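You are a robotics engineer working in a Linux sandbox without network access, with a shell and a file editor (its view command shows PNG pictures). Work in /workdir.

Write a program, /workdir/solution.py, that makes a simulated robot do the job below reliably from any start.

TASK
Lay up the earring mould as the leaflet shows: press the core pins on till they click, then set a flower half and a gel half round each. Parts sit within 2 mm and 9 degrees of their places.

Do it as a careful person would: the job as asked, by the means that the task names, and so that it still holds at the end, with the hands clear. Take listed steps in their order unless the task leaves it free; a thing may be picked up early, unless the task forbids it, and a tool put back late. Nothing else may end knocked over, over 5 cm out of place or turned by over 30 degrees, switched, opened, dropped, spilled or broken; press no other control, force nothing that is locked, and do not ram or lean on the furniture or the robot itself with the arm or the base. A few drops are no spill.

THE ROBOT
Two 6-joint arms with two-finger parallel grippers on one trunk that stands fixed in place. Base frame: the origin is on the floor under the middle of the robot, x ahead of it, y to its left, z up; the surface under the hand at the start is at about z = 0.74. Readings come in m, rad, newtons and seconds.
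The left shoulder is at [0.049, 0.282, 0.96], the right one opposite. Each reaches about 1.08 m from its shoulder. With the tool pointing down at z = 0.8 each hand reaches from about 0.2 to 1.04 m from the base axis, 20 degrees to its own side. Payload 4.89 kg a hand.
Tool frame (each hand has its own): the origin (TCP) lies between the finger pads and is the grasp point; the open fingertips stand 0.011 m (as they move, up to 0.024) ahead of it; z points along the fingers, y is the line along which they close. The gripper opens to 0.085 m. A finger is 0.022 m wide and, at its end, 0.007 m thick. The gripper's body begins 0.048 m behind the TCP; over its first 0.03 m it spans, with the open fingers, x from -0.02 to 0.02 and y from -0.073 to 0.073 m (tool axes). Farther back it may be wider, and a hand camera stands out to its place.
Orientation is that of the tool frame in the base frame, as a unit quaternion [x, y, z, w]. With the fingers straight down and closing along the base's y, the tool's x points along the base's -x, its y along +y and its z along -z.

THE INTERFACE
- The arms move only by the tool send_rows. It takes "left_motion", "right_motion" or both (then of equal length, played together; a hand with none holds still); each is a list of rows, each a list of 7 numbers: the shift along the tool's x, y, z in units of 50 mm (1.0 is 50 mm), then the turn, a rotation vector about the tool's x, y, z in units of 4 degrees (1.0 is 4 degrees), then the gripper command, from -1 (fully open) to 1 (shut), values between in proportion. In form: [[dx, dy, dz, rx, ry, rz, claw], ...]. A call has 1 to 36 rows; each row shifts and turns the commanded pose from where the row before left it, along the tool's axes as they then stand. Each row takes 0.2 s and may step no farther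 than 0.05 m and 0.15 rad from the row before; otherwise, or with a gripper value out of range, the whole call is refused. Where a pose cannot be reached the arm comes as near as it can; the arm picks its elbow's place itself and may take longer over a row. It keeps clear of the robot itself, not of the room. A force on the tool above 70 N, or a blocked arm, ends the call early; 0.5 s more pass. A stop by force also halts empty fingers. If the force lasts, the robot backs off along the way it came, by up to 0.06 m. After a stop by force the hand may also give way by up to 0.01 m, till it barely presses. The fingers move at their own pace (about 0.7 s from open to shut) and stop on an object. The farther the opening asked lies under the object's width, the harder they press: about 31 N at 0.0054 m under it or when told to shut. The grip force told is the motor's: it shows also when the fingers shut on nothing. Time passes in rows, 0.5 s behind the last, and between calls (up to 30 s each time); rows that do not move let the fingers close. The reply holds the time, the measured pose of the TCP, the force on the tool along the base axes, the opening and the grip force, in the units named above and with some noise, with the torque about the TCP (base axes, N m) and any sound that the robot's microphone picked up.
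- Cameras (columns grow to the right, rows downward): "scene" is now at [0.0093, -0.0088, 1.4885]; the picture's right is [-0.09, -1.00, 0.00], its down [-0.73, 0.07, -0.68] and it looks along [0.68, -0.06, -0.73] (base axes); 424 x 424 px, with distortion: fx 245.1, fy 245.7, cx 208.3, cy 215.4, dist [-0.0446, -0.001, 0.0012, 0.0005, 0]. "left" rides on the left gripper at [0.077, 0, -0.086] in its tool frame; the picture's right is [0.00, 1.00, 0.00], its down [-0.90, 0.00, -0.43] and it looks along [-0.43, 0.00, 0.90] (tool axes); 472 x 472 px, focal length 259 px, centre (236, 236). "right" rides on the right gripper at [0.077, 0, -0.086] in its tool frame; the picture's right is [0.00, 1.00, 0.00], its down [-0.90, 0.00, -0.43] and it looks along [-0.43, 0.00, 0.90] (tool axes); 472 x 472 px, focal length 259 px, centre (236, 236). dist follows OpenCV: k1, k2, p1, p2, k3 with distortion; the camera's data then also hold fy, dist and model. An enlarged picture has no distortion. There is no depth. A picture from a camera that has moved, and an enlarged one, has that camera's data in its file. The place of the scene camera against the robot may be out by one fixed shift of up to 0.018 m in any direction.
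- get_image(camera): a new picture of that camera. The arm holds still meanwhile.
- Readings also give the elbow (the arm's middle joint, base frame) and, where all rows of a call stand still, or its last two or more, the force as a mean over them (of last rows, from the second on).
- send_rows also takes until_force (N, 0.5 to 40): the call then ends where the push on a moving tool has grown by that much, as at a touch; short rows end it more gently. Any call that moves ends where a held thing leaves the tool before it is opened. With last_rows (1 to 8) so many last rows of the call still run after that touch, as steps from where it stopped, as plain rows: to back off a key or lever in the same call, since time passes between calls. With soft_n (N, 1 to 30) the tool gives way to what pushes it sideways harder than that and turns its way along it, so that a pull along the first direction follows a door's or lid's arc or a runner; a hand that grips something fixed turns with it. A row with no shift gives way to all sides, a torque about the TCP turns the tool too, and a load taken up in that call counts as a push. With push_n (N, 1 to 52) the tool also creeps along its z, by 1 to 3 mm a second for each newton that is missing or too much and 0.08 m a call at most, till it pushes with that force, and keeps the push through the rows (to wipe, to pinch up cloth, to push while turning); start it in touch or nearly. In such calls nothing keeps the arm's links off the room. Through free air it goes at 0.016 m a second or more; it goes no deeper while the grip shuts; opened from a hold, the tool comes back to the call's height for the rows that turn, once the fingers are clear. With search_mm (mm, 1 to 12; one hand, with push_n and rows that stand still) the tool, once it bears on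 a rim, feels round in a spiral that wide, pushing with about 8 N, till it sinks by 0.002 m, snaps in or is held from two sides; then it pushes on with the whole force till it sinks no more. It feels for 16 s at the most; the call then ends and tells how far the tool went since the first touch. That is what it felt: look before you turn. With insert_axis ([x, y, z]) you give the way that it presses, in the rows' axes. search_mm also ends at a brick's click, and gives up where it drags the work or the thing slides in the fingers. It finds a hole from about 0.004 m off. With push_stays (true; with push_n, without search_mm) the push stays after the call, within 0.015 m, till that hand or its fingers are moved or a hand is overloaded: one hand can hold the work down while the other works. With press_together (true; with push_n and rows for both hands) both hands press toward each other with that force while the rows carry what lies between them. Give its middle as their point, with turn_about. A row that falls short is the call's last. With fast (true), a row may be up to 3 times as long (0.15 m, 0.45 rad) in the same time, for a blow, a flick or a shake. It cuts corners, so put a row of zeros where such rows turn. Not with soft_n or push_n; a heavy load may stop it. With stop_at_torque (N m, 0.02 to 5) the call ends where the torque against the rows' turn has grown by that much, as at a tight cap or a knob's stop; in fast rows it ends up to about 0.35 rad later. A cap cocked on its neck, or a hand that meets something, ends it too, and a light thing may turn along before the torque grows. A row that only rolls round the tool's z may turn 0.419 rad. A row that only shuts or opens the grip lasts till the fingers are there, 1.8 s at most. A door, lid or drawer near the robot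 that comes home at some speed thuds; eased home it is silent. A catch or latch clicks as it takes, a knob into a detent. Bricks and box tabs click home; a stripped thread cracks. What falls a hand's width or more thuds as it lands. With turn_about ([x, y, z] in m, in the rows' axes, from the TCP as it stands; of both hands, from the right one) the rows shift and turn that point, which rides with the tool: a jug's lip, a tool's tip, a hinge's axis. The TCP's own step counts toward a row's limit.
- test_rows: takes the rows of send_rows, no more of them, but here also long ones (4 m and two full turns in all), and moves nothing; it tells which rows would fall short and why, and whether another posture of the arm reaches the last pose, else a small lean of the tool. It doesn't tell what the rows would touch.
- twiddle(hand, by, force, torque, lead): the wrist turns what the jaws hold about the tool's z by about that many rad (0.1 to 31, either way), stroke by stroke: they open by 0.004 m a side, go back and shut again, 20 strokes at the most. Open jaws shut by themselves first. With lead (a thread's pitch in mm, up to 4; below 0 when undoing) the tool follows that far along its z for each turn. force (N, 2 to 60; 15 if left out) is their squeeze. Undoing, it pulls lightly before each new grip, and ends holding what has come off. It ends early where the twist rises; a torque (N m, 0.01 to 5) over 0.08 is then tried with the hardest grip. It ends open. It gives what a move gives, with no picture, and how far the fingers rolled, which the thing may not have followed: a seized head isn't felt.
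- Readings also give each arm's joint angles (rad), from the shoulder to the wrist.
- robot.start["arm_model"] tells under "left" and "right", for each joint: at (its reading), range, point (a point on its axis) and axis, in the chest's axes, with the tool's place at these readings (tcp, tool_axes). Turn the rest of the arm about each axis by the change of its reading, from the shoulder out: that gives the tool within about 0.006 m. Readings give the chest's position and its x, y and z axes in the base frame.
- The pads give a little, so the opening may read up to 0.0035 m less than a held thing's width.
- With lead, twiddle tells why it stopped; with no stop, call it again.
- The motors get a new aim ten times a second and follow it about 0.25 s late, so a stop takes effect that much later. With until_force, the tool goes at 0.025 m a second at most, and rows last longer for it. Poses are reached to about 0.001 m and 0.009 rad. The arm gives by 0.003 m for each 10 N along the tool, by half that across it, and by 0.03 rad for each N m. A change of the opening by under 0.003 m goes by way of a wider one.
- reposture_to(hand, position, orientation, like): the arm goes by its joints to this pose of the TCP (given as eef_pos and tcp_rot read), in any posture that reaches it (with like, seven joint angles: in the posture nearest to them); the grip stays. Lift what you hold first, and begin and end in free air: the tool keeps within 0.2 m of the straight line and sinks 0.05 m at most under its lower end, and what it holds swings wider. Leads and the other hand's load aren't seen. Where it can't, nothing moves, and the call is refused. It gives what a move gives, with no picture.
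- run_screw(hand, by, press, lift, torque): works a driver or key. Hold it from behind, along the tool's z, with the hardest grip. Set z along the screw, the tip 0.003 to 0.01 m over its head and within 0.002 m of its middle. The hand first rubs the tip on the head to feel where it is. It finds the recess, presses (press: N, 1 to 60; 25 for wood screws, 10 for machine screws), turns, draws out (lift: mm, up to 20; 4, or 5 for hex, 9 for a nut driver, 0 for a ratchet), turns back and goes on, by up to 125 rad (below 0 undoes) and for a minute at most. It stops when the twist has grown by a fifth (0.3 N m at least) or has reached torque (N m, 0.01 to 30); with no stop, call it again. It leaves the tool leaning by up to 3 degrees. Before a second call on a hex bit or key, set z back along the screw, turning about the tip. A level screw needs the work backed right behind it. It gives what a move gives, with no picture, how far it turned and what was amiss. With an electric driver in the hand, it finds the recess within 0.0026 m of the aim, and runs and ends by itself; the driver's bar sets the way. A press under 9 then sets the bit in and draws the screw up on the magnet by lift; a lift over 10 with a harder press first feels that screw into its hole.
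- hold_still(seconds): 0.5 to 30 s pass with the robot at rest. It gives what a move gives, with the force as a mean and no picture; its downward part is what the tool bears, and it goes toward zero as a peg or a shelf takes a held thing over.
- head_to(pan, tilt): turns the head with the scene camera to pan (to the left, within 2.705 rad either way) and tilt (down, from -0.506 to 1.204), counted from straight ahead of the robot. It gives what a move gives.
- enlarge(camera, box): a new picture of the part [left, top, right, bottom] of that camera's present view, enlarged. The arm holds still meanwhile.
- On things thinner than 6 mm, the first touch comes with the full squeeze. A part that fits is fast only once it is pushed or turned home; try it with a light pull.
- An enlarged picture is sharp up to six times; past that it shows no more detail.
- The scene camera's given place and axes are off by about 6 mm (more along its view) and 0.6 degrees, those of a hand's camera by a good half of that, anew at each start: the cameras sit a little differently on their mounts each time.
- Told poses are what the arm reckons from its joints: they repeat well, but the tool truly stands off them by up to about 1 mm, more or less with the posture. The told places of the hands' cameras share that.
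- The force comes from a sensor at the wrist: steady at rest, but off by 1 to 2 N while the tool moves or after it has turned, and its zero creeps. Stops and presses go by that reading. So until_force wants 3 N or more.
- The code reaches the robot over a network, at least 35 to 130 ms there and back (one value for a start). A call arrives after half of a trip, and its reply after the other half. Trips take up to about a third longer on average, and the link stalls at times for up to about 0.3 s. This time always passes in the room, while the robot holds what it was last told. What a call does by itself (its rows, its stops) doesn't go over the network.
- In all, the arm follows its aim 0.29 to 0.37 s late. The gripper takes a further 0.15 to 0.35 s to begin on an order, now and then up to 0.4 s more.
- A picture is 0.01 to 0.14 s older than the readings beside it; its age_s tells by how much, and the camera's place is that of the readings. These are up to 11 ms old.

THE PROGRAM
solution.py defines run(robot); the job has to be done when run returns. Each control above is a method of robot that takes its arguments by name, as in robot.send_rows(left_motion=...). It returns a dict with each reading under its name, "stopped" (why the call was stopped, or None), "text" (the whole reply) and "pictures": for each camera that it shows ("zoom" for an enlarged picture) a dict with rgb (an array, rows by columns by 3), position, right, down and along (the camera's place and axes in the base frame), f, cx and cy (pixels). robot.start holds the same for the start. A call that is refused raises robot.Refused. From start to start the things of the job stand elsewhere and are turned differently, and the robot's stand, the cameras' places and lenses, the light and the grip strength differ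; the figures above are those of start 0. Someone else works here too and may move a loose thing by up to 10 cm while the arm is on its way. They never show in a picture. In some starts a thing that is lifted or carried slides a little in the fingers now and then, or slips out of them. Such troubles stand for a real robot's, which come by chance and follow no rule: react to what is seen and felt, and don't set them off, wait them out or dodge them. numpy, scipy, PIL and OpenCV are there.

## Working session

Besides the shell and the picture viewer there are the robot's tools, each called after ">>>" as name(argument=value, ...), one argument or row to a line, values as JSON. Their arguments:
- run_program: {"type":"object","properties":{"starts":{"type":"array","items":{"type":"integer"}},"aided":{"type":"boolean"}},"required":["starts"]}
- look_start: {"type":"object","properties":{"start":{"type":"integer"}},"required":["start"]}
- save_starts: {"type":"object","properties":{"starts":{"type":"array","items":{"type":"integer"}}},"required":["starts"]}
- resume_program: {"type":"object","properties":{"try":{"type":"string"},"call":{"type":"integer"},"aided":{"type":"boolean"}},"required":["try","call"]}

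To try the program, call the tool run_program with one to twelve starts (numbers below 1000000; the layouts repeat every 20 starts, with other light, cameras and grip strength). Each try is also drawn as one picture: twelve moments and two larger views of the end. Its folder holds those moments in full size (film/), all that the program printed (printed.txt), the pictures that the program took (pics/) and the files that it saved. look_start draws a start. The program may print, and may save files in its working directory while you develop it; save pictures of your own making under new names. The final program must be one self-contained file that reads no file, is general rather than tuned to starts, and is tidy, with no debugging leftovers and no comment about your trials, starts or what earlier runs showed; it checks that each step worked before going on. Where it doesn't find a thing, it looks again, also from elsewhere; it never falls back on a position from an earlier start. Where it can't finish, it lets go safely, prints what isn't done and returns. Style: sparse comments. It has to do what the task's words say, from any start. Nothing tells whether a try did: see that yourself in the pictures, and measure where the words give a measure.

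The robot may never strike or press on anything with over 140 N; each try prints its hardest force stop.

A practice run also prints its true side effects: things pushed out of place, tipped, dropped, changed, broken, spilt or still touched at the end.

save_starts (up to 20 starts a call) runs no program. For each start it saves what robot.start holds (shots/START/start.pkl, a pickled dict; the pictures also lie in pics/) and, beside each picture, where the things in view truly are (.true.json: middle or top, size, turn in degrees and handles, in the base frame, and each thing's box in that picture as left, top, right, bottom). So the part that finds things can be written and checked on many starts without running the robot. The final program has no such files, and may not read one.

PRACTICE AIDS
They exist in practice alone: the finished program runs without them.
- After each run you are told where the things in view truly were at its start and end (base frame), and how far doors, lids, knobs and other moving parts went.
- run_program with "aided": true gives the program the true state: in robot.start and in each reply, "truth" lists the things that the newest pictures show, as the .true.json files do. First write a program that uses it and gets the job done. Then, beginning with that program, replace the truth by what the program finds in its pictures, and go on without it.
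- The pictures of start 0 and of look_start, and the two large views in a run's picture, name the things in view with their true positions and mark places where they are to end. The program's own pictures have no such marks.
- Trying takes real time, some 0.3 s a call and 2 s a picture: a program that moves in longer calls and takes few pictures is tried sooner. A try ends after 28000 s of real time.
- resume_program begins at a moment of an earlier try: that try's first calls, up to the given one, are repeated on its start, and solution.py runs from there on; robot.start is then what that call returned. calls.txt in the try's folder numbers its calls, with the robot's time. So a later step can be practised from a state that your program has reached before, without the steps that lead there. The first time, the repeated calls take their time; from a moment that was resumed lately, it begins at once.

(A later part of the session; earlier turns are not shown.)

```bash
cd /workdir && ls && cat src/1_vision.py
```

```text
Ms.pkl
cal5.npy
col.py
dev.py
e1.py
e2.py
e3.py
e4.py
e5.py
geo.py
geo2.py
lib0.py
lm.py
m.png
mont.py
pics
runs
shots
showtruth.py
solution.py
src
start0
t1.py
t2.py
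"""Lay up the earring mould: six core pins, then the flower halves, then the gel halves."""
from dataclasses import dataclass, replace
from functools import cached_property
from itertools import permutations

import cv2
import numpy as np
from scipy.optimize import least_squares
from scipy.spatial.transform import Rotation as Rot

MM = 0.001
UP = np.array([0.0, 0.0, 1.0])
TABLE_Z = 0.74
LENS_AT = np.array([0.077, 0.0, -0.086])
LENS_AXES = np.array([[0.0, -0.902, -0.431], [1.0, 0.0, 0.0], [0.0, -0.431, 0.902]])

# Mould frame: origin in the middle of its top face, x along its length, away from the robot.
CELLS = np.array([[row, side, 0] for row in (-1, 0, 1) for side in (1, -1)])
CAVITIES, STUDS, DOTS = (CELLS * [52 * MM, y * MM, 0] for y in (26, 28.5, 54))
FLOOR, PEDESTAL, BOARD, TABLE = -4.5 * MM, -4 * MM, -12 * MM, -24 * MM

# Part frames: origin where the pin's axis meets the underside, z up, a half's x towards its arc.
PIN_RADIUS, PIN_LENGTH = 5.6 * MM, 23 * MM
HALF_RADIUS, NOTCH_RADIUS, THICKNESS = 17.7 * MM, 5.9 * MM, 5.5 * MM
GELS = ("green", "pink", "beige")
HUES = {"green": 112.0, "pink": -12.0, "beige": 60.0, "pin": -150.0}
BLOSSOMS = ((4.8, -10.95, 20), (10.0, -2.5, -13), (15.6, 2.15, 0), (6.4, 12.0, -24))


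def turn(axis, degrees):
    return Rot.from_euler(axis, degrees, degrees=True).as_matrix()


def wrap(degrees, period=360.0):
    return (degrees + period / 2) % period - period / 2


def bearing(vector):
    return float(np.degrees(np.arctan2(vector[1], vector[0])))


def angle_between(a, b):
    return float(np.degrees(np.arctan2(np.linalg.norm(np.cross(a, b)), a @ b)))


def apart(a, b):
    return float(np.hypot(*(a - b)[:2]))


@dataclass(eq=False)
class Thing:
    kind: str
    pos: np.ndarray
    rot: np.ndarray
    match: float = 0.0

    def to_base(self, points):
        return self.pos + np.asarray(points) @ self.rot.T

    def to_own(self, points):
        return (points - self.pos) @ self.rot

    @property
    def middle(self):
        own = {"mould": (0, 0, 0), "pin": (0, 0, 11.5), "flower": (10, 0, 2.75)}
        return self.to_base(np.array(own.get(self.kind, (7.5, 0, 2.75))) * MM)

    @property
    def tilt(self):
        return angle_between(self.rot[:, 2], UP)


# ---------------------------------------------------------------- edge models

def circle(centre, radius, angles):
    """Points and tangents of a level circle; angles is a count or a list of degrees."""
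    a = np.radians(np.arange(angles) * 360 / angles if np.isscalar(angles) else angles)
    out = np.stack([np.cos(a), np.sin(a), 0 * a], 1)
    return np.hstack([np.asarray(centre) + radius * out, out[:, [1, 0, 2]] * [-1, 1, 0]])


def line(start, end, count):
    start, end = np.asarray(start, float), np.asarray(end, float)
    along = (end - start) / np.linalg.norm(end - start)
    return np.hstack([np.linspace(start, end, count), np.tile(along, (count, 1))])


def facing(edges, eye, rise=0.0):
    """Which points of an anticlockwise outline lie on a wall that faces the eye."""
    normal = edges[:, [4, 3, 5]] * [1, -1, 0] + rise * UP
    return ((eye - edges[:, :3]) * normal).sum(1) > 0


def pin_edges(eye):
    foot = circle((0, 0, 0), PIN_RADIUS, 36)
    shoulder = circle((0, 0, 20.5 * MM), PIN_RADIUS, 36)
    top = circle((0, 0, PIN_LENGTH), 4.2 * MM, 30)
    parts = [foot[facing(foot, eye) | (eye[2] < 0)],
             shoulder[facing(shoulder, eye) != facing(shoulder, eye, 0.6)],
             top[facing(top, eye, 0.6) | (eye[2] > PIN_LENGTH)]]
    across = np.hypot(*eye[:2])
    if across > PIN_RADIUS:
        count = int(2 + 14 * across / np.linalg.norm(eye))
        graze = np.degrees(np.arccos(PIN_RADIUS / across))
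        for at in circle((0, 0, 0), PIN_RADIUS, bearing(eye) + np.array([graze, -graze]))[:, :3]:
            parts.append(line(at + MM * UP, at + 19.5 * MM * UP, count))
            if across > 1.2 * abs(eye[2]):
                parts.append(line(at * 0.93 + 21.1 * MM * UP, at * 0.78 + 22.5 * MM * UP, 3))
    return np.vstack(parts)


def half_outline(kind):
    offset = 2.5 * MM if kind == "flower" else -2.5 * MM
    end = np.degrees(np.arccos((MM - offset) / HALF_RADIUS))
    return np.vstack([circle((offset, 0, 0), HALF_RADIUS, np.linspace(-end, end, 36)),
                      circle((0, 0, 0), NOTCH_RADIUS, np.linspace(-78, 78, 12)) * [1, 1, 1, -1, -1, 1],
                      line((0.1 * MM, 16.5 * MM, 0), (0.1 * MM, 7 * MM, 0), 8),
                      line((0.1 * MM, -7 * MM, 0), (0.1 * MM, -16.5 * MM, 0), 8)])


OUTLINES = {kind: half_outline(kind) for kind in ("flower", *GELS)}
PETALS = np.vstack([circle(circle((x * MM, y * MM, THICKNESS), 1.9 * MM, [a])[0, :3], 1.5 * MM,
                           a + np.array([-60, 0, 60]))
                    for x, y, first in BLOSSOMS for a in first + 90 * np.arange(4)])
MOULD_EDGES = np.vstack([circle(dot, 4 * MM, 24) for dot in DOTS]
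                        + [circle(cavity - 0.5 * MM * UP, 18 * MM, 24) for cavity in CAVITIES])


def visible_edges(thing, eye):
    """Points and tangents, in the base frame, of the edges that show from the eye."""
    eye = thing.to_own(eye)
    if thing.kind == "mould":
        edges = MOULD_EDGES
    elif thing.kind == "pin":
        edges = pin_edges(eye)
    else:
        outline, lift = OUTLINES[thing.kind], np.r_[UP, 0, 0, 0]
        edges = np.vstack([outline + (THICKNESS - 0.3 * MM) * lift,
                           outline[facing(outline, eye)] + 0.3 * MM * lift]
                          + [PETALS] * (thing.kind == "flower"))
    return thing.to_base(edges[:, :3]), edges[:, 3:] @ thing.rot.T


# ---------------------------------------------------------------- pictures

def blur(image, sigma):
    return cv2.GaussianBlur(image, (0, 0), sigma)


def sample(image, pixels):
    pixels = pixels.astype(np.float32)
    return cv2.remap(image, pixels[..., 0], pixels[..., 1], cv2.INTER_LINEAR)


def hue_gap(tone, kind):
    return np.abs(wrap(np.degrees(np.arctan2(tone[..., 2], tone[..., 1])) - HUES[kind]))


class View:
    """A picture with its camera. mount corrects the told pose, in the camera's own axes."""

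    def __init__(self, picture, mount, cast):
        self.picture, self.cast, self.f = picture, cast, picture["f"]
        told = np.array([picture["right"], picture["down"], picture["along"]]).T
        told = Rot.from_matrix(told).as_matrix()
        self.eye = picture["position"] + told @ mount[:3]
        self.axes = told @ Rot.from_rotvec(mount[3:6]).as_matrix()
        self.centre = np.array([picture["cx"], picture["cy"]]) - 0.5

    def project(self, points):
        own = (points - self.eye) @ self.axes
        return self.centre + self.f * own[..., :2] / np.maximum(own[..., 2:], MM)

    def pixel_size(self, point):
        return max((point - self.eye) @ self.axes[:, 2], MM) / self.f

    def shows(self, pixels):
        return ((pixels > 1) & (pixels < np.array(self.tone.shape[1::-1]) - 2)).all(-1)

    @cached_property
    def tone(self):
        """Per pixel: log brightness, log red/green and log green/blue."""
        r, g, b = cv2.split(np.log(blur(np.float32(self.picture["rgb"]), 0.8) + 12))
        return np.dstack([(r + g + b) / 3, r - g, g - b]) - np.float32(self.cast)

    @cached_property
    def contrast(self):
        """Edge strength per pixel as a vector at twice the angle of the edge's normal."""
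        gx, gy = (cv2.Sobel(self.tone * np.float32([1, 2, 2]), -1, d, 1 - d) / 8 for d in (1, 0))
        doubled = np.dstack([(gx * gx - gy * gy).sum(2), 2 * (gx * gy).sum(2)])
        return doubled / np.sqrt(np.linalg.norm(doubled, axis=2, keepdims=True) + 1e-9)

    @cached_property
    def edges(self):
        """The same vectors, with all edges that stand out of the grain at about unit length."""
        strength = np.linalg.norm(self.contrast, axis=2, keepdims=True)
        grain = 0.006 + 2.5 * np.median(strength)
        return self.contrast * strength / (strength ** 2 + grain ** 2)

    def plan(self, centre, reach, cell=MM):
        """The picture laid flat on the level plane through centre: tones, places, where it shows."""
        steps = np.arange(-reach, reach, cell)
        x, y = np.meshgrid(steps, steps, indexing="ij")
        places = centre + np.dstack([x, y, 0 * x])
        pixels = self.project(places)
        smooth = blur(self.tone, max(0.1, 0.4 * cell / self.pixel_size(centre)))
        return sample(smooth, pixels), places, self.shows(pixels)

    def tone_at(self, points):
        return np.median(sample(self.tone, self.project(points)[None])[0], axis=0)

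    def trace(self, thing):
        """A thing's edge points, their pixels, their normals and the normals' doubled angles."""
        points, tangents = visible_edges(thing, self.eye)
        pixels = self.project(points)
        du, dv = (self.project(points + 0.1 * MM * tangents) - pixels).T
        a = np.arctan2(du, -dv)
        return points, pixels, np.c_[np.cos(a), np.sin(a)], np.c_[np.cos(2 * a), np.sin(2 * a)]


# ---------------------------------------------------------------- fitting

def refine(view, guess, shift_sd, turn_sd, axes=np.eye(3), reach=1.5 * MM):
    """Pull the model's edges onto the picture's; the sds say how far it may go along the axes."""
    sd = np.r_[np.ones(3) * shift_sd, np.radians(np.ones(3) * turn_sd)]
    pixel, pivot = view.pixel_size(guess.middle), guess.middle
    finest = max(0.22 * MM / pixel, 0.9)
    steps = np.linspace(-2.5, 2.5, 31)
    thing, x = guess, np.zeros(6)
    for width in np.r_[np.geomspace(max(reach / pixel, 1.5 * finest), finest, 11), [finest] * 4]:
        points, pixels, normals, doubled = view.trace(thing)
        probes = pixels[:, None] + width * steps[:, None] * normals[:, None]
        pull = np.maximum((sample(view.contrast, probes) * doubled[:, None]).sum(2), 0)
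        pull = (pull * np.exp(-steps ** 2 / 4)) ** 3
        offset = width * (pull @ steps) / (pull.sum(1) + 1e-12)
        clear = np.maximum((sample(view.edges, probes) * doubled[:, None]).sum(2), 0)
        weight = clear.max(1) * np.exp(-(offset / width) ** 2 / 2) / width ** 2
        moves = [*axes.T, *(np.cross(axis, points - thing.middle) for axis in axes.T)]
        slope = np.stack([((view.project(points + 1e-5 * move) - pixels) * normals).sum(1)
                          for move in moves], 1) * sd / 1e-5
        x += np.linalg.solve(slope.T * weight @ slope + np.eye(6), slope.T @ (weight * offset) - x)
        spin = Rot.from_rotvec(axes @ (x * sd)[3:]).as_matrix()
        thing = replace(guess, pos=pivot + axes @ (x * sd)[:3] + spin @ (guess.pos - pivot),
                        rot=spin @ guess.rot)
    on_edge = clear[:, np.abs(steps) < 0.6].max(1) * np.exp(-(offset / width) ** 2 / 3)
    return replace(thing, match=float(on_edge.mean()))


def best_guesses(view, guesses, reach, step, count):
    """Slide each guess over the picture and keep those whose edges agree with it best."""
    pixel = view.pixel_size(guesses[0].middle)
    step = max(step, pixel)
    field = blur(view.edges, 0.7 * step / pixel)
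    grid = np.arange(-round(reach / step), round(reach / step) + 1) * step
    shifts = np.stack(np.meshgrid(grid, grid, [0.0]), -1).reshape(-1, 3)
    scored = []
    for guess in guesses:
        _, pixels, _, doubled = view.trace(guess)
        slides = view.project(guess.middle + shifts) - view.project(guess.middle)
        score = (sample(field, slides[:, None] + pixels) * doubled).sum(2).mean(1)
        scored.append(replace(guess, pos=guess.pos + shifts[score.argmax()], match=score.max()))
    return sorted(scored, key=lambda thing: -thing.match)[:count]


def centred(kind, middle, rot):
    return Thing(kind, middle - Thing(kind, np.zeros(3), rot).middle, rot)


def fit_loose(view, kind, middle):
    """The best pose for a part that rests near middle."""
    headings = [turn("z", a) for a in range(0, 360, 12)]
    rots = [h @ turn("y", 90) for h in headings] if kind == "pin" else headings
    close = view.pixel_size(middle) < 0.35 * MM
    shift_sd, tilt_sd = ((0.02, 0.02, 0.02), 10) if close else ((0.02, 0.02, 0.001), 0.5)
    guesses = best_guesses(view, [centred(kind, middle, r) for r in rots], 9 * MM, MM, 4)
    fits = [refine(view, guess, shift_sd, (tilt_sd, tilt_sd, 20)) for guess in guesses]
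    best = max(fits, key=lambda thing: thing.match)
    if kind == "pin":
        end_for_end = centred(kind, best.middle, best.rot @ turn("x", 180))
        fits.append(refine(view, end_for_end, shift_sd, (tilt_sd, tilt_sd, 20)))
        level = best_guesses(view, [centred(kind, middle, np.eye(3))], 9 * MM, MM, 1)[0]
    else:
        level = centred(kind, best.middle, turn("z", bearing(best.rot[:, 0])))
    level = refine(view, level, shift_sd, (0, 0, 20))
    return max(fits + [level], key=lambda thing: thing.match + 0.05 * (thing is level))


def likeness(tone, kind):
    bright, red, yellow = cv2.split(tone)
    vivid = np.hypot(red, yellow)
    if kind in ("flower", "pink"):
        return np.clip((red - yellow - 0.03) / 0.12, 0, 1) * (red > 0.08)
    like = (hue_gap(tone, kind) < 30) & (vivid > (0.1 if kind == "beige" else 0.18))
    if kind == "beige":
        around = cv2.medianBlur(np.uint8(np.clip(tone * [40, 200, 200], 0, 255)), 51) / [40, 200, 200]
        over = bright - around[..., 0]
        like &= (over > 0.3) | ((around[..., 1:].sum(2) < 0.2) & (over > -0.4))
    return np.float32(like)


def has_colour(view, thing):
    if thing.kind == "pin":
        tone = view.tone_at(thing.to_base(line(3 * MM * UP, 20 * MM * UP, 9)[:, :3]))
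    elif thing.kind == "flower":
        tone = view.tone_at(thing.to_base(PETALS[:, :3] + 0.8 * MM * np.cross(UP, PETALS[:, 3:])))
        resin = view.tone_at(thing.to_base(circle((2.5 * MM, 0, THICKNESS), 15.5 * MM,
                                                  [-62, -30, 30, 40, 50])[:, :3]))
        return tone[1] - tone[2] > max(resin[1] - resin[2], 0) + 0.05
    else:
        band = circle((-1.2 * MM, 0, THICKNESS), 11.7 * MM, np.linspace(-70, 70, 15))
        tone = view.tone_at(thing.to_base(band[:, :3]))
    return hue_gap(tone, thing.kind) < 28 and np.hypot(*tone[1:]) > 0.07


def peaks(image, size, least, count):
    found = np.argwhere((image == cv2.dilate(image, np.ones((size, size)))) & (image > least))
    return sorted(map(tuple, found), key=lambda at: -image[at])[:count]


def find_parts(view, kind, centre, reach, allowed):
    """All parts of a kind that the view shows within reach of centre, at allowed places."""
    tone, places, shown = view.plan(centre, reach)
    like = np.float32(likeness(tone, kind) * shown)
    size = 4 if kind == "pin" else 7
    blobs = (blur(like, size) - blur(like, 3 * size)) * allowed(places)
    found = []
    for at in peaks(blobs, 13, 0.06 if kind == "flower" else 0.15, 16):
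        thing = fit_loose(view, kind, places[at])
        if thing.match > 0.5 and has_colour(view, thing):
            found.append(thing)
    return distinct(found)


def distinct(things):
    kept = []
    for thing in sorted(things, key=lambda thing: -thing.match):
        if all(apart(thing.middle, other.middle) > 9 * MM for other in kept):
            kept.append(thing)
    return kept


def mould_guesses(view):
    """Pale patches of the mould's size that have something darker or browner on all four sides."""
    cell = 5 * MM
    tone, places, shown = view.plan(np.array([0.7, 0, TABLE_Z - TABLE]), 0.6, cell)
    pale = np.float32(np.where(shown, tone[..., 0] - 2 * np.hypot(tone[..., 1], tone[..., 2]), 5))
    x, y = np.mgrid[-28:29, -28:29] * cell
    scores, headings = [], range(-90, 90, 10)
    for heading in headings:
        u, v, _ = np.moveaxis(np.dstack([x, y, 0 * x]) @ turn("z", heading), 2, 0)
        inside = (abs(u) < 0.08) & (abs(v) < 0.06)
        sides = [(abs(u - s * 0.105) < 0.014) & (abs(v) < 0.06) for s in (1, -1)]
        sides += [(abs(v - s * 0.085) < 0.014) & (abs(u) < 0.08) for s in (1, -1)]
        steps = [cv2.filter2D(pale, -1, inside / inside.sum() - side / side.sum()) for side in sides]
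        scores.append(np.min(steps, axis=0) + np.mean(steps, axis=0))
    best, which = np.max(scores, axis=0) * shown, np.argmax(scores, axis=0)
    return [Thing("mould", places[at], turn("z", headings[which[at]])) for at in peaks(best, 21, 0.3, 3)]


def fit_mould(view, guess, slack):
    """The mould's pose near the guess, which may be turned by up to slack degrees."""
    guesses = [replace(guess, pos=guess.pos + dz * UP, rot=turn("z", a) @ guess.rot)
               for a in range(-slack, slack + 1, 2) for dz in (-8 * MM, 0, 8 * MM)]
    fits = [refine(view, thing, 0.02, (0.7, 0.7, 3), reach=3 * MM)
            for thing in best_guesses(view, guesses, 20 * MM, 2 * MM, 3)]
    return max(fits, key=lambda thing: thing.match)


def dot_tones(view, mould):
    """The colour of each dot against the white round it, and that white."""
    white = np.array([view.tone_at(mould.to_base(circle(dot, 6.5 * MM, 16)[:, :3])) for dot in DOTS])
    dots = np.array([view.tone_at(mould.to_base(circle(dot, 1.5 * MM, 8)[:, :3])) for dot in DOTS])
    return dots - white, white
```

```bash
cd /workdir && cat solution.py && cat dev.py t1.py lm.py mont.py && ls runs
```

```text
import numpy as np, cv2, pickle
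from scipy.optimize import least_squares
from scipy.spatial.transform import Rotation as Rot
MM = 0.001
UP = np.array([0.0, 0.0, 1.0])
def turn(axis, deg):
    return Rot.from_euler(axis, deg, degrees=True).as_matrix()
def down(yaw, pitch=0.0):
    return turn("z", yaw) @ turn("y", 180 + pitch)
LENS_AT = np.array([0.077, 0.0, -0.086])
LENS_AXES = np.array([[0, -0.902, -0.431], [1, 0, 0], [0, -0.431, 0.902]])
LOG=[]
class View:
    def __init__(self, pic, mount=np.zeros(6)):
        self.pic, self.rgb, self.f = pic, np.ascontiguousarray(pic["rgb"]), pic["f"]
        axes = Rot.from_matrix(np.array([pic["right"], pic["down"], pic["along"]]).T).as_matrix()
        self.pos = pic["position"] + axes @ mount[:3]
        self.axes = axes @ Rot.from_rotvec(mount[3:6]).as_matrix()
        self.centre = np.array([pic["cx"], pic["cy"]]) - 0.5
    def project(self, points):
        q = (points - self.pos) @ self.axes
        return self.centre + self.f * q[..., :2] / q[..., 2:]
    def rect(s,C,half,res):
        a=np.arange(-half,half+res/2,res);X,Y=np.meshgrid(a,a,indexing='ij')
        u=s.project(np.asarray(C)+np.stack([X,Y,0*X],-1)).astype(np.float32)
        return cv2.remap(s.rgb,u[...,0],u[...,1],cv2.INTER_CUBIC),X,Y
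def dot(v,C):
    C=np.array(C,float)
    for half in(.008,.006,.006,.006):
        im,X,Y=v.rect(C,half,.0002);im=im.astype(float)
        ch=im-im.mean(2,keepdims=True);r=np.hypot(X,Y)
        ch-=np.median(ch[(r>half*.85)&(r<half)],0);s=np.linalg.norm(ch,axis=2)*(r<half)
        m=(s>np.percentile(s,90)*.5).astype(np.uint8)
        n,l,st,ce=cv2.connectedComponentsWithStats(m);k=1+np.argmax(st[1:,4]);m=l==k
        C=C+[X[m].mean(),Y[m].mean(),0]
    return v.project(C)
class Arm:
    def __init__(self, robot, side):
        self.robot, self.side, self.mount = robot, side, np.zeros(6)
        self.read(robot.start)
        self.aim, self.aim_rot, self.gap = self.pos, self.rot, min(self.width, 0.085)
    def read(self, reply):
        self.reply = reply
        self.pos = np.array(reply[self.side + "_eef_pos"])
        self.rot = Rot.from_quat(reply[self.side + "_tcp_rot"]).as_matrix()
        self.width = reply[self.side + "_gripper_width"]
        self.force = np.array(reply[self.side + "_ft_force"])
    def go(self, *legs, gap=None, step=0.045, rest=0, **options):
        if gap is not None: self.gap = gap
        claw = float(np.clip(1 - 2 * self.gap / 0.085, -1, 1))
        rows=[]
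        for pos, rot in legs:
            shift = pos - self.aim
            spin = Rot.from_matrix(self.aim_rot.T @ rot).as_rotvec()
            n = max(1, int(np.ceil(max(np.linalg.norm(shift) / step, np.linalg.norm(spin) / 0.145))))
            for i in range(n):
                axes = self.aim_rot @ Rot.from_rotvec(spin * i / n).as_matrix()
                rows.append([*map(float, axes.T @ shift / n / 0.05), *map(float, np.degrees(spin) / n / 4), claw])
            self.aim, self.aim_rot = np.array(pos, float), rot
        rows += [[0.0] * 6 + [claw]] * rest
        for i in range(0, len(rows), 36):
            self.read(self.robot.send_rows(**{self.side + "_motion": rows[i:i + 36]}, **options))
            if self.reply["stopped"]: break
        r=self.reply
        extra=[l for l in r['text'].split('\n') if not l.startswith(('left','right','chest','head','clock','truth'))]
        P('go t',r['clock'],np.round(self.aim*1000,1),'err',np.round((self.pos-self.aim)*1000,1),np.round(np.degrees(Rot.from_matrix(self.rot@self.aim_rot.T).as_rotvec()),1),'F',self.force,'w',self.width,r[self.side+'_gripper_force'],options,extra)
        if r['stopped'] or 'push_n' in options:
            self.aim=np.r_[self.aim[:2],self.pos[2]]
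        return r["stopped"]
    def look(self, point, span, tag=''):
        q = (point - self.pos - self.rot @ LENS_AT) @ self.rot @ LENS_AXES
        half = min(236.0, 258.6 * span / 2 / q[2])
        u, v = np.clip(236 + 258.6 * q[:2] / q[2], half, 472 - half)
        box = [int(round(c)) for c in (u - half, v - half, u + half, v + half)]
        r=self.robot.enlarge(camera=self.side, box=box)
        pic=r["pictures"]["zoom"]
        LOG.append(dict(tag=tag,pic=pic,truth=r.get('truth'),pos=self.pos,rot=self.rot,mount=self.mount,point=point,width=self.width))
        return View(pic, self.mount)
OUT=open('out.txt','w')
def P(*a): print(*a,file=OUT,flush=True)
np.set_printoptions(suppress=True,linewidth=200)
def run(robot):
    try: main(robot)
    finally: pickle.dump(LOG,open('log.pkl','wb'))
def main(robot):
    T=robot.start['truth'];a=Arm(robot,'right')
    fl=sorted(t['centre'] for t in T if t['name']=='flower half')
    Mt=np.array([fl[-1][0]-.071,fl[-1][1]-.205,.764])
    G=np.array([[i,j,0] for i in(-1,0,1) for j in(-1,1)])*[.052,.054,0]
    vs=[]
    for yaw,pitch in((-90,0),(0,30),(0,-10),(90,0)):
        R=down(yaw,pitch);A=R@LENS_AXES
        a.go((Mt-.2*(A[:,2]-.25*A[:,1])-R@LENS_AT,R));vs.append(a.look(Mt,.21,'cal'))
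    U=np.array([[dot(v,Mt+g) for g in G] for v in vs])
    res=lambda x:(np.array([View(v.pic,x).project(x[6:9]+G@turn('z',x[9]*57.3).T) for v in vs])-U)
    r=least_squares(lambda x:res(x).ravel(),np.r_[np.zeros(6),Mt,0],loss='soft_l1',f_scale=.5,x_scale=1e-3)
    P(np.round(r.x*1000,2),np.round(res(r.x).mean(1),2).tolist(),np.round(res(r.x).std(1),2).tolist())
    a.mount=r.x[:6];M=r.x[6:9];off=M-Mt
    LOG.append(dict(tag='M',M=M))
    R=down(90)
    a.go((M+[.026,0,.030],R),gap=.034);a.go((M+[.026,0,.018],R),step=.002,until_force=4)
    P('tip',a.pos[2]-M[2]);zt=a.pos[2]
    a.go((M+[.026,0,.07],R))
    stud=M+[0,.0285,-.003]
    pins=[np.array(t['centre']) for t in T if t['name']=='core pin' and t['tilt']==0 and t['centre'][2]>.76]
    pin=min(pins,key=lambda p:np.linalg.norm(p-M+[0,.1,0]))+off
    R=down(0)
    a.go((pin+[0,0,.07],R),gap=.03);a.look(pin,.06,'pin')
    a.go((pin+[0,0,.024],R),step=.02);a.go(gap=0,rest=1);a.look(pin,.04,'pin grip')
    a.go((pin+[0,0,.07],R),(stud+[0,0,.07],R),(stud+[0,0,.035+.010],R))
    a.look(stud+[0,0,.015],.045,'pin held');a.look(M,.22,'wide')
    a.go((stud+[0,0,.030],R),step=.002,until_force=4)
    a.look(stud+[0,0,.015],.045,'pin touch')
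    for i in range(8):
        a.go((a.aim-[0,0,.001],R),rest=2)
        if 'click' in a.reply['text']: break
    a.go((a.pos,R),rest=2)
    a.go((a.pos+[0,0,.001],R),rest=2)
    a.go(gap=.025,rest=1);a.go((stud+[0,0,.08],R));a.look(stud+[0,0,.01],.05,'pin set')
    P([t for t in LOG[-1]['truth'] if np.linalg.norm(t['centre']-stud)<.03])
    for name,src,sg in(('flower',M+[.003,.135,0],1),('gel',M+[.071,-.147,0],-1)):
        R=down(-90*sg);hw=.0101 if sg>0 else .0076
        notch=src+[0,sg*hw,0]; o=np.array([0,-sg*.003,zt-M[2]])
        a.go((notch+o+[0,0,.04],R),gap=.046);a.look(src,.06,name)
        a.go((notch+o+[0,0,-.002],R),step=.02);dz=a.pos[2]-(zt-.002)
        a.go(gap=.031,rest=1);a.look(src,.05,name+' grip')
        top=stud+[0,0,.003]+o
        a.go((notch+o+[0,0,.04],R),(top+[0,0,.04],R),(top+[0,-sg*.003,.006],R),step=.03)
        a.look(stud+[0,-sg*.008,.008],.05,name+' held');a.look(M,.22,'wide')
        if sg>0:
            for t in(.2,.4,.6,.8,1.2,0): a.go((a.aim,R@turn('y',t)))
        a.go((top+[0,0,.004],R));a.look(stud+[0,-sg*.008,.008],.05,name+' held2')
        a.go((top+[0,0,-.002],R),step=.001,until_force=3);a.look(stud+[0,-sg*.008,.005],.05,name+' down')
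        a.go(gap=.042,rest=1);a.go((top+[0,0,.04],R));a.look(stud,.05,name+' set')
        P([t for t in LOG[-1]['truth'] if np.linalg.norm(t['centre']-stud)<.03])
        a.go((top+[0,0,.04]-R@[.077,0,0],R));a.look(stud,.05,name+' above')
    r=robot.test_rows(right_motion=[[0,0,-1,0,0,0,0],[0,-12,0,0,0,0,0],[0,24,0,0,0,0,0]]);r.pop('truth',0);P(r)
    r=robot.test_rows(right_motion=[[0,0,-1,0,0,0,0]]);r.pop('truth',0);P(r)
import pickle,glob,time,sys,json
exec(open('src/1_vision.py').read())
np.set_printoptions(suppress=True,linewidth=200,precision=2)
def overlay(v,things,k=1):
    im=cv2.resize(np.ascontiguousarray(v.picture['rgb'][...,::-1]),None,fx=k,fy=k,interpolation=cv2.INTER_CUBIC)
    for t in things:
        for u in (v.trace(t)[1]+.5)*k-.5: cv2.circle(im,tuple(int(a) for a in np.round(u*16)),16,(0,255,255),-1,cv2.LINE_AA,4)
        u=v.project(t.middle)*k;cv2.putText(im,f'{t.kind[:3]} {t.match:.2f}',(int(u[0])-20,int(u[1])-18),0,.45,(0,0,255),1)
    return im
def montage(ims,cols,size,out='m.png'):
    ims=[cv2.resize(i,(size,size),interpolation=cv2.INTER_AREA) for i in ims]
    while len(ims)%cols: ims.append(np.zeros_like(ims[0]))
    cv2.imwrite(out,np.vstack([np.hstack(ims[i:i+cols]) for i in range(0,len(ims),cols)]))
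exec(open('dev.py').read())
ims=[]
for d in sorted(glob.glob('runs/009*')):
    L=pickle.load(open(d+'/log.pkl','rb'));Z=np.zeros(6)
    cal=[l for l in L if l['tag']=='cal'];Mt=cal[0]['point']
    vs=[View(l['pic'],Z,Z[:3]) for l in cal]
    t=time.time();fs=[fit_mould(v,Thing('mould',Mt+[.006,-.008,.004],turn('z',1)),2) for v in vs];print([round(f.match,2) for f in fs],time.time()-t)
    U=np.array([v.project(f.to_base(DOTS)) for v,f in zip(vs,fs)])
    res=lambda x:np.array([View(v.picture,x,0).project(x[6:9]+DOTS@turn('z',x[9]*57.3).T) for v in vs])-U
    r=least_squares(lambda x:res(x).ravel(),np.r_[np.zeros(6),Mt,0],loss='soft_l1',f_scale=.5,x_scale=1e-3)
    print(r.x*1000,np.abs(res(r.x)).max());M=r.x[6:9]
    cast=np.median(np.vstack([dot_tones(v,f)[1] for v,f in zip(vs,fs)]),0)*[0,1,1];dt=sum(dot_tones(v,f)[0] for v,f in zip(vs,fs));print(cast,np.degrees(np.arctan2(dt[:,2],dt[:,1])))
    for l in L:
        if l['tag'] in('pin','flower','gel','flower grip','gel grip','pin set','flower set','gel set'):
            k=l['tag'].split()[0].replace('gel','pink');v=View(l['pic'],r.x,cast);t=time.time()
            f=find_parts(v,k,np.r_[l['point'][:2],M[2]],.04,lambda p:1)
            print(l['tag'],[((a.middle-M)*1000,round(bearing(a.rot[:,0]),1),round(a.tilt,1),round(a.match,2)) for a in f],(l['point']-M)*1000,round(time.time()-t,2))
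            ims.append(overlay(v,f))
montage(ims[:8],4,472)
import pickle,sys,cv2,numpy as np,re
# lm.py cols size tagregex run...
cols,size,rx=int(sys.argv[1]),int(sys.argv[2]),sys.argv[3];ims=[]
for d in sys.argv[4:]:
    for i,l in enumerate(pickle.load(open(d+'/log.pkl','rb'))):
        if 'pic' in l and re.search(rx,f"{i} {l['tag']}"):
            im=cv2.resize(l.get('over',l['pic']['rgb'])[...,::-1].copy(),(size,size),interpolation=cv2.INTER_AREA);cv2.putText(im,f"{d.split('start')[-1]}:{i} {l['tag']}",(3,12),0,.42,(0,0,255),1);ims.append(im)
while len(ims)%cols: ims.append(np.zeros_like(ims[0]))
cv2.imwrite('m.png',np.vstack([np.hstack(ims[i:i+cols]) for i in range(0,len(ims),cols)]))
import cv2,numpy as np,sys
# mont.py out cols size files...
out,cols,size=sys.argv[1],int(sys.argv[2]),int(sys.argv[3]);fs=sys.argv[4:]
ims=[]
for f in fs:
    im=cv2.imread(f);im=cv2.resize(im,(size,size),interpolation=cv2.INTER_CUBIC if size>im.shape[0] else cv2.INTER_AREA)
    cv2.putText(im,'/'.join(f.split('/')[-3::2])[-34:],(3,14),0,0.45,(0,0,255),1);ims.append(im)
while len(ims)%cols: ims.append(np.zeros_like(ims[0]))
cv2.imwrite(out,np.vstack([np.hstack(ims[i:i+cols]) for i in range(0,len(ims),cols)]))
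002_start0
003_start0
004_start5
005_start5
006_start5
007_start8
008_start8
009_start0
009_start2
009_start3
```

View /workdir/start0/pics/000_scene.png

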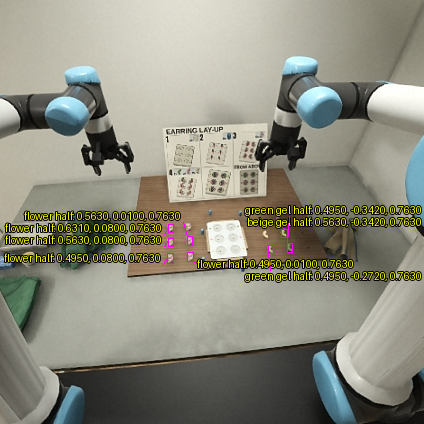

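```bash
cd /workdir && python lm.py 5 300 'pin|flower|gel' runs/009_start0 && cat runs/009_start0/out.txt | cut -c1-260 | head -50; ls shots/0 shots/0/pics; python - <<'E'
import pickle
s=pickle.load(open('shots/0/start.pkl','rb'))
print(s.keys()); print(s['arm_model']['right']); print({k:(v if k!='rgb' else v.shape) for k,v in s['pictures']['scene'].items()})
E
```

```text
go t 2.9 [ 560.  -160.9  880. ] err [ 0.   0.2 -0.2] [ 0.2  0.1 -0. ] F [ 2.8 -1.1 -2.2] w 0.0851 0.1 {} []
go t 6.2 [ 649.1 -125.   846.5] err [-1.1 -0.2 -0.4] [0.2 0.  0.2] F [-0.6  1.1  0.2] w 0.0851 0.1 {} []
go t 8.3 [ 575.2 -125.   884.4] err [-0.  -0.3  0.3] [-0.   0.   0.1] F [ 0.3 -0.3  0.1] w 0.0851 0.1 {} []
go t 11.4 [560.  -89.1 880. ] err [-0.2 -0.7 -0.2] [-0.2 -0.1 -0.2] F [-2.8  0.9  2.6] w 0.0851 0.2 {} []
[  -1.26   -2.88   -0.5     8.71   -4.97    0.67  560.93 -125.88  763.27   -1.58] [[0.19, -0.15], [-0.18, -0.0], [-0.22, -0.04], [0.22, 0.19]] [[0.09, 0.2], [0.1, 0.11], [0.14, 0.09], [0.15, 0.11]]
go t 13.6 [ 586.9 -125.9  793.3] err [-0.  -0.5 -0.3] [-0.  -0.2 -0.2] F [-3.4  1.3  2.6] w 0.0346 0.1 {} []
go t 15.6 [ 586.9 -125.9  781.3] err [ 0.1 -0.5  4.8] [-0.  -0.2 -0.2] F [0.9 0.3 0.5] w 0.0346 0.2 {'until_force': 4} ["stopped in row 7 (right hand): the force on the tool changed by as much as was asked; the commanded pose now lies on the row's line, as far
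tip 0.022826953044228993
go t 16.8 [ 586.9 -125.9  833.3] err [-0.1 -0.6  0.1] [-0.  -0.2 -0.2] F [ 0.2 -0.2 -0.2] w 0.0346 0.1 {} []
go t 19.7 [ 678.9 -200.9  832.3] err [-0.3 -0.4  0.4] [ 0.2 -0.2 -0.2] F [ 2.7 -1.7 -2.6] w 0.0304 0.0 {} []
go t 21.2 [ 678.9 -200.9  786.3] err [-0.1 -0.2  0.5] [ 0.1 -0.2 -0.1] F [ 3.9 -0.9 -2.6] w 0.0304 0.0 {} []
go t 22.6 [ 678.9 -200.9  786.3] err [-0.2 -0.3  0.3] [ 0.2 -0.1 -0.1] F [ 3.2 -1.1 -2.5] w 0.0106 30.6 {} []
go t 25.1 [560.9 -97.4 805.3] err [-0.7 -0.1  0.2] [ 0.2 -0.1 -0.1] F [ 2.5 -0.9 -2. ] w 0.0106 31.0 {} []
go t 27.8 [560.9 -97.4 790.3] err [-0.3  0.2  3.1] [ 0.1 -0.1 -0.1] F [1.7 0.3 0. ] w 0.0106 30.5 {'until_force': 4} ['heard: snap', "stopped in row 8 (right hand): the force on the tool changed by as much as was asked; the commanded pose now lies on the row's
go t 29.3 [560.9 -97.4 792.4] err [-0.3  0.2  1. ] [ 0.1 -0.1 -0.1] F [-1.9  2.8  2.3] w 0.0106 30.9 {} []
go t 30.7 [560.9 -97.4 791.4] err [-0.3  0.2  2. ] [ 0.1 -0.1 -0.1] F [-0.4 -0.7  4.4] w 0.0106 30.7 {} []
go t 32.0 [560.9 -97.4 790.4] err [-0.3  0.2  3. ] [ 0.2 -0.1 -0.1] F [-0.6  2.1  6.9] w 0.0106 30.6 {} []
go t 33.6 [560.9 -97.4 789.4] err [-0.3  0.2  4. ] [ 0.1 -0.2 -0.1] F [-1.5 -1.2  9.7] w 0.0106 30.7 {} []
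go t 35.0 [560.9 -97.4 788.4] err [-0.3  0.2  5. ] [ 0.2 -0.2 -0.1] F [-1.8  1.4 11.6] w 0.0106 31.0 {} []
go t 36.3 [560.9 -97.4 787.4] err [-0.2  0.2  6. ] [ 0.2 -0.2 -0.1] F [-2.7 -1.2 13.8] w 0.0106 30.9 {} []
go t 37.7 [560.9 -97.4 786.4] err [-0.1  0.2  7. ] [ 0.2 -0.2 -0.1] F [-3.2  1.1 16.6] w 0.0106 30.9 {} []
go t 39.0 [560.9 -97.4 785.4] err [-0.1  0.2  8. ] [ 0.3 -0.2 -0.1] F [-3.6  1.2 18.5] w 0.0106 31.0 {} []
go t 40.4 [560.8 -97.2 793.4] err [0.1 0.  0. ] [ 0.2 -0.2 -0.1] F [0.5 0.2 0.1] w 0.0106 30.6 {} []
go t 41.8 [560.9 -97.2 794.4] err [-0.1  0.  -0.7] [ 0.3 -0.1 -0.1] F [ 0.3  0.  -2.8] w 0.0106 30.4 {} []
go t 43.2 [560.9 -97.2 794.4] err [0.1 0.2 0.7] [-0.2 -0.1 -0.1] F [-0.1  0.6 -1. ] w 0.0247 0.1 {} []
go t 44.3 [560.9 -97.4 840.3] err [-0.4 -0.8  0.4] [-0.2 -0.1 -0.1] F [-0.1  0.3 -0.7] w 0.0247 0.1 {} []
[{'name': 'core pin', 'centre': [0.561, -0.097, 0.771], 'size': [0.011, 0.011, 0.023], 'yaw': -52.0, 'tilt': 0, 'foot_top_z': [0.76, 0.783]}]
go t 47.4 [563.9  16.2 826.1] err [-0.   0.3  0.2] [ 0.2 -0.2 -0. ] F [ 3.2 -1.5 -3.5] w 0.0456 0.0 {} []
go t 49.0 [563.9  16.2 784.1] err [ 0.2  0.1 -0.2] [ 0.2 -0.1  0.1] F [ 2.8 -2.  -2.8] w 0.0456 0.1 {} []
go t 50.3 [563.9  16.2 784.1] err [ 0.1  0.1 -0.1] [ 0.2 -0.1  0.1] F [ 2.7 -1.8 -2.9] w 0.035 17.7 {} []
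go t 52.8 [ 560.9 -103.4  792.1] err [-0.4 -0.2 -0.4] [-0.1 -0.1  0.2] F [ 3.  -1.7 -3.2] w 0.035 17.6 {} []
go t 54.1 [ 560.9 -103.4  792.1] err [-0.4 -0.  -0.1] [-0.2 -0.2  0.2] F [ 2.8 -1.2 -3.7] w 0.035 17.7 {} []
go t 55.1 [ 560.9 -103.4  792.1] err [-0.4 -0.1 -0.1] [ 0.1 -0.2  0.2] F [ 3.1 -1.6 -3.8] w 0.035 17.6 {} []
go t 56.0 [ 560.9 -103.4  792.1] err [-0.5 -0.1 -0.1] [-0.1 -0.2  0.2] F [ 2.7 -1.6 -3.8] w 0.035 17.2 {} []
go t 57.0 [ 560.9 -103.4  792.1] err [-0.5 -0.1 -0.1] [-0.3 -0.2  0.2] F [ 2.8 -1.8 -3.8] w 0.035 17.3 {} []
go t 58.0 [ 560.9 -103.4  792.1] err [-0.4 -0.2 -0.1] [-0.2 -0.2  0.2] F [ 2.8 -1.5 -3.2] w 0.035 17.9 {} []
go t 59.0 [ 560.9 -103.4  792.1] err [-0.5 -0.1 -0.2] [ 0.  -0.2  0.1] F [ 2.5 -1.7 -3. ] w 0.035 17.9 {} []
go t 60.0 [ 560.9 -100.4  790.1] err [-0.2 -0.  -0.3] [ 0.  -0.2  0.1] F [ 2.2 -2.1 -2.8] w 0.035 17.3 {} []
go t 62.4 [ 560.9 -100.4  784.1] err [ 0.1 -0.   2.2] [ 0.  -0.2  0.1] F [-0.5  0.8  0.3] w 0.035 18.4 {'until_force': 3} ["stopped in row 7 (right hand): the force on the tool changed by as much as was asked; the commanded pose now lies on the row's line, as 
go t 64.2 [ 560.9 -100.4  786.3] err [-0. -0.  0.] [ 0.  -0.2  0.1] F [ 0.   0.6 -0.2] w 0.0422 0.1 {} []
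go t 65.1 [ 560.9 -100.4  826.1] err [-0.7 -0.  -0.5] [ 0.  -0.2  0.1] F [-0.1  0.4 -0.4] w 0.0422 0.1 {} []
[{'name': 'flower half', 'centre': [0.561, -0.107, 0.762], 'size': [0.02, 0.035, 0.006], 'yaw': -91.0, 'tilt': 0, 'foot_top_z': [0.759, 0.765]}, {'name': 'core pin', 'centre': [0.561, -0.097, 0.771], 'size': [0.011, 0.011, 0.023], 'yaw': -52.0, 'tilt': 0, 'foo
go t 66.4 [ 560.9 -177.4  826.1] err [-0.  -0.  -0.3] [ 0.1 -0.2  0.1] F [-0.1  0.5  0.1] w 0.0422 0.0 {} []
go t 71.7 [ 631.9 -277.5  826.1] err [-0.1  0.1 -0.3] [-0.   0.2  0.2] F [-5.3  4.2  5. ] w 0.046 0.0 {} []
go t 73.2 [ 631.9 -277.5  784.1] err [0.2 0.1 0.5] [-0.  -0.2  0.2] F [-4.9  3.9  4.6] w 0.046 0.0 {} []
go t 74.8 [ 631.9 -277.5  784.1] err [-0.2  0.1 -0.2] [-0.  -0.2  0.2] F [-4.4  3.8  4.9] w 0.035 14.1 {} []
go t 77.9 [560.9 -91.4 792.1] err [-0.   0.6  0.4] [-0.  -0.2  0.2] F [-5.2  4.   4.6] w 0.035 14.4 {} []
go t 79.1 [560.9 -94.4 790.1] err [-0.4  0.4  0.1] [-0.  -0.2  0.2] F [-5.   3.7  4.5] w 0.035 13.9 {} []
go t 81.3 [560.9 -94.4 784.1] err [-0.3  0.4  2.3] [-0.  -0.2  0.2] F [0.  0.3 0.3] w 0.035 14.9 {'until_force': 3} ["stopped in row 7 (right hand): the force on the tool changed by as much as was asked; the commanded pose now lies on the row's line, as far al
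go t 82.6 [560.9 -94.4 786.4] err [-0.2  0.3  0.1] [-0.  -0.2  0.2] F [-0.1  0.1 -0.2] w 0.0422 0.0 {} []
shots/0:
pics
start.pkl

shots/0/pics:
000_left.json
000_left.png
000_left.true.json
000_right.json
000_right.png
000_right.true.json
000_scene.json
000_scene.png
000_scene.true.json
dict_keys(['stopped', 'text', 'clock', 'left_eef_pos', 'left_tcp_rot', 'left_ft_force', 'left_moment', 'left_gripper_width', 'left_gripper_force', 'left_joint angles', 'left_elbow', 'right_eef_pos', 'right_tcp_rot', 'right_ft_force', 'right_moment', 'right_gripper_width', 'right_gripper_force', 'right_joint angles', 'right_elbow', 'chest position', 'chest axes', 'head pan, tilt', 'pictures', 'arm_model'])
{'at': [0.01169, 0.19792, 0.0, 1.64742, 1.84621, 1.5708, 0.01187], 'range': [[-2.96706, 2.96706], [-1.65806, 1.95477], [0.0, 0.0], [0.03491, 2.86234], [-1.15192, 4.76475], [-2.96706, 2.96706], [-3.05433, 3.05433]], 'point': [[0.06, -0.42, 0.0], [0.0584, -0.282, 0.0], [0.0584, -0.282, 0.0], [0.1435, -0.412, 0.4167], [0.5208, -0.4076, 0.3104], [0.5193, -0.2806, 0.3104], [0.6194, -0.2795, 0.2105]], 'axis': [[0.0, 0.0, 1.0], [-0.0117, 0.9999, 0.0], [0.0, 0.0, 0.0], [-0.0117, 0.9999, 0.0], [0.0117, -0.9999, 0.0], [-0.9999, -0.0117, -0.0008], [0.0008, -0.0001, -1.0]], 'slides': [False, False, False, False, False, False, False], 'tcp': [0.6195, -0.2795, 0.0684], 'tool_axes': [[-1.0, 0.0002, -0.0008], [0.0002, 1.0, -0.0001], [0.0008, -0.0001, -1.0]]}
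{'position': array([ 0.0093, -0.0088,  1.4885]), 'right': array([-0.0915, -0.9958,  0.    ]), 'down': array([-0.7304,  0.0671, -0.6797]), 'along': array([ 0.6768, -0.0622, -0.7335]), 'f': 245.1, 'cx': 208.3, 'cy': 215.4, 'fy': 245.7, 'dist': array([-0.0446, -0.001 ,  0.0012,  0.0005,  0.    ]), 'model': 'radial', 'age_s': 0.112, 'rgb': (424, 424, 3)}
```

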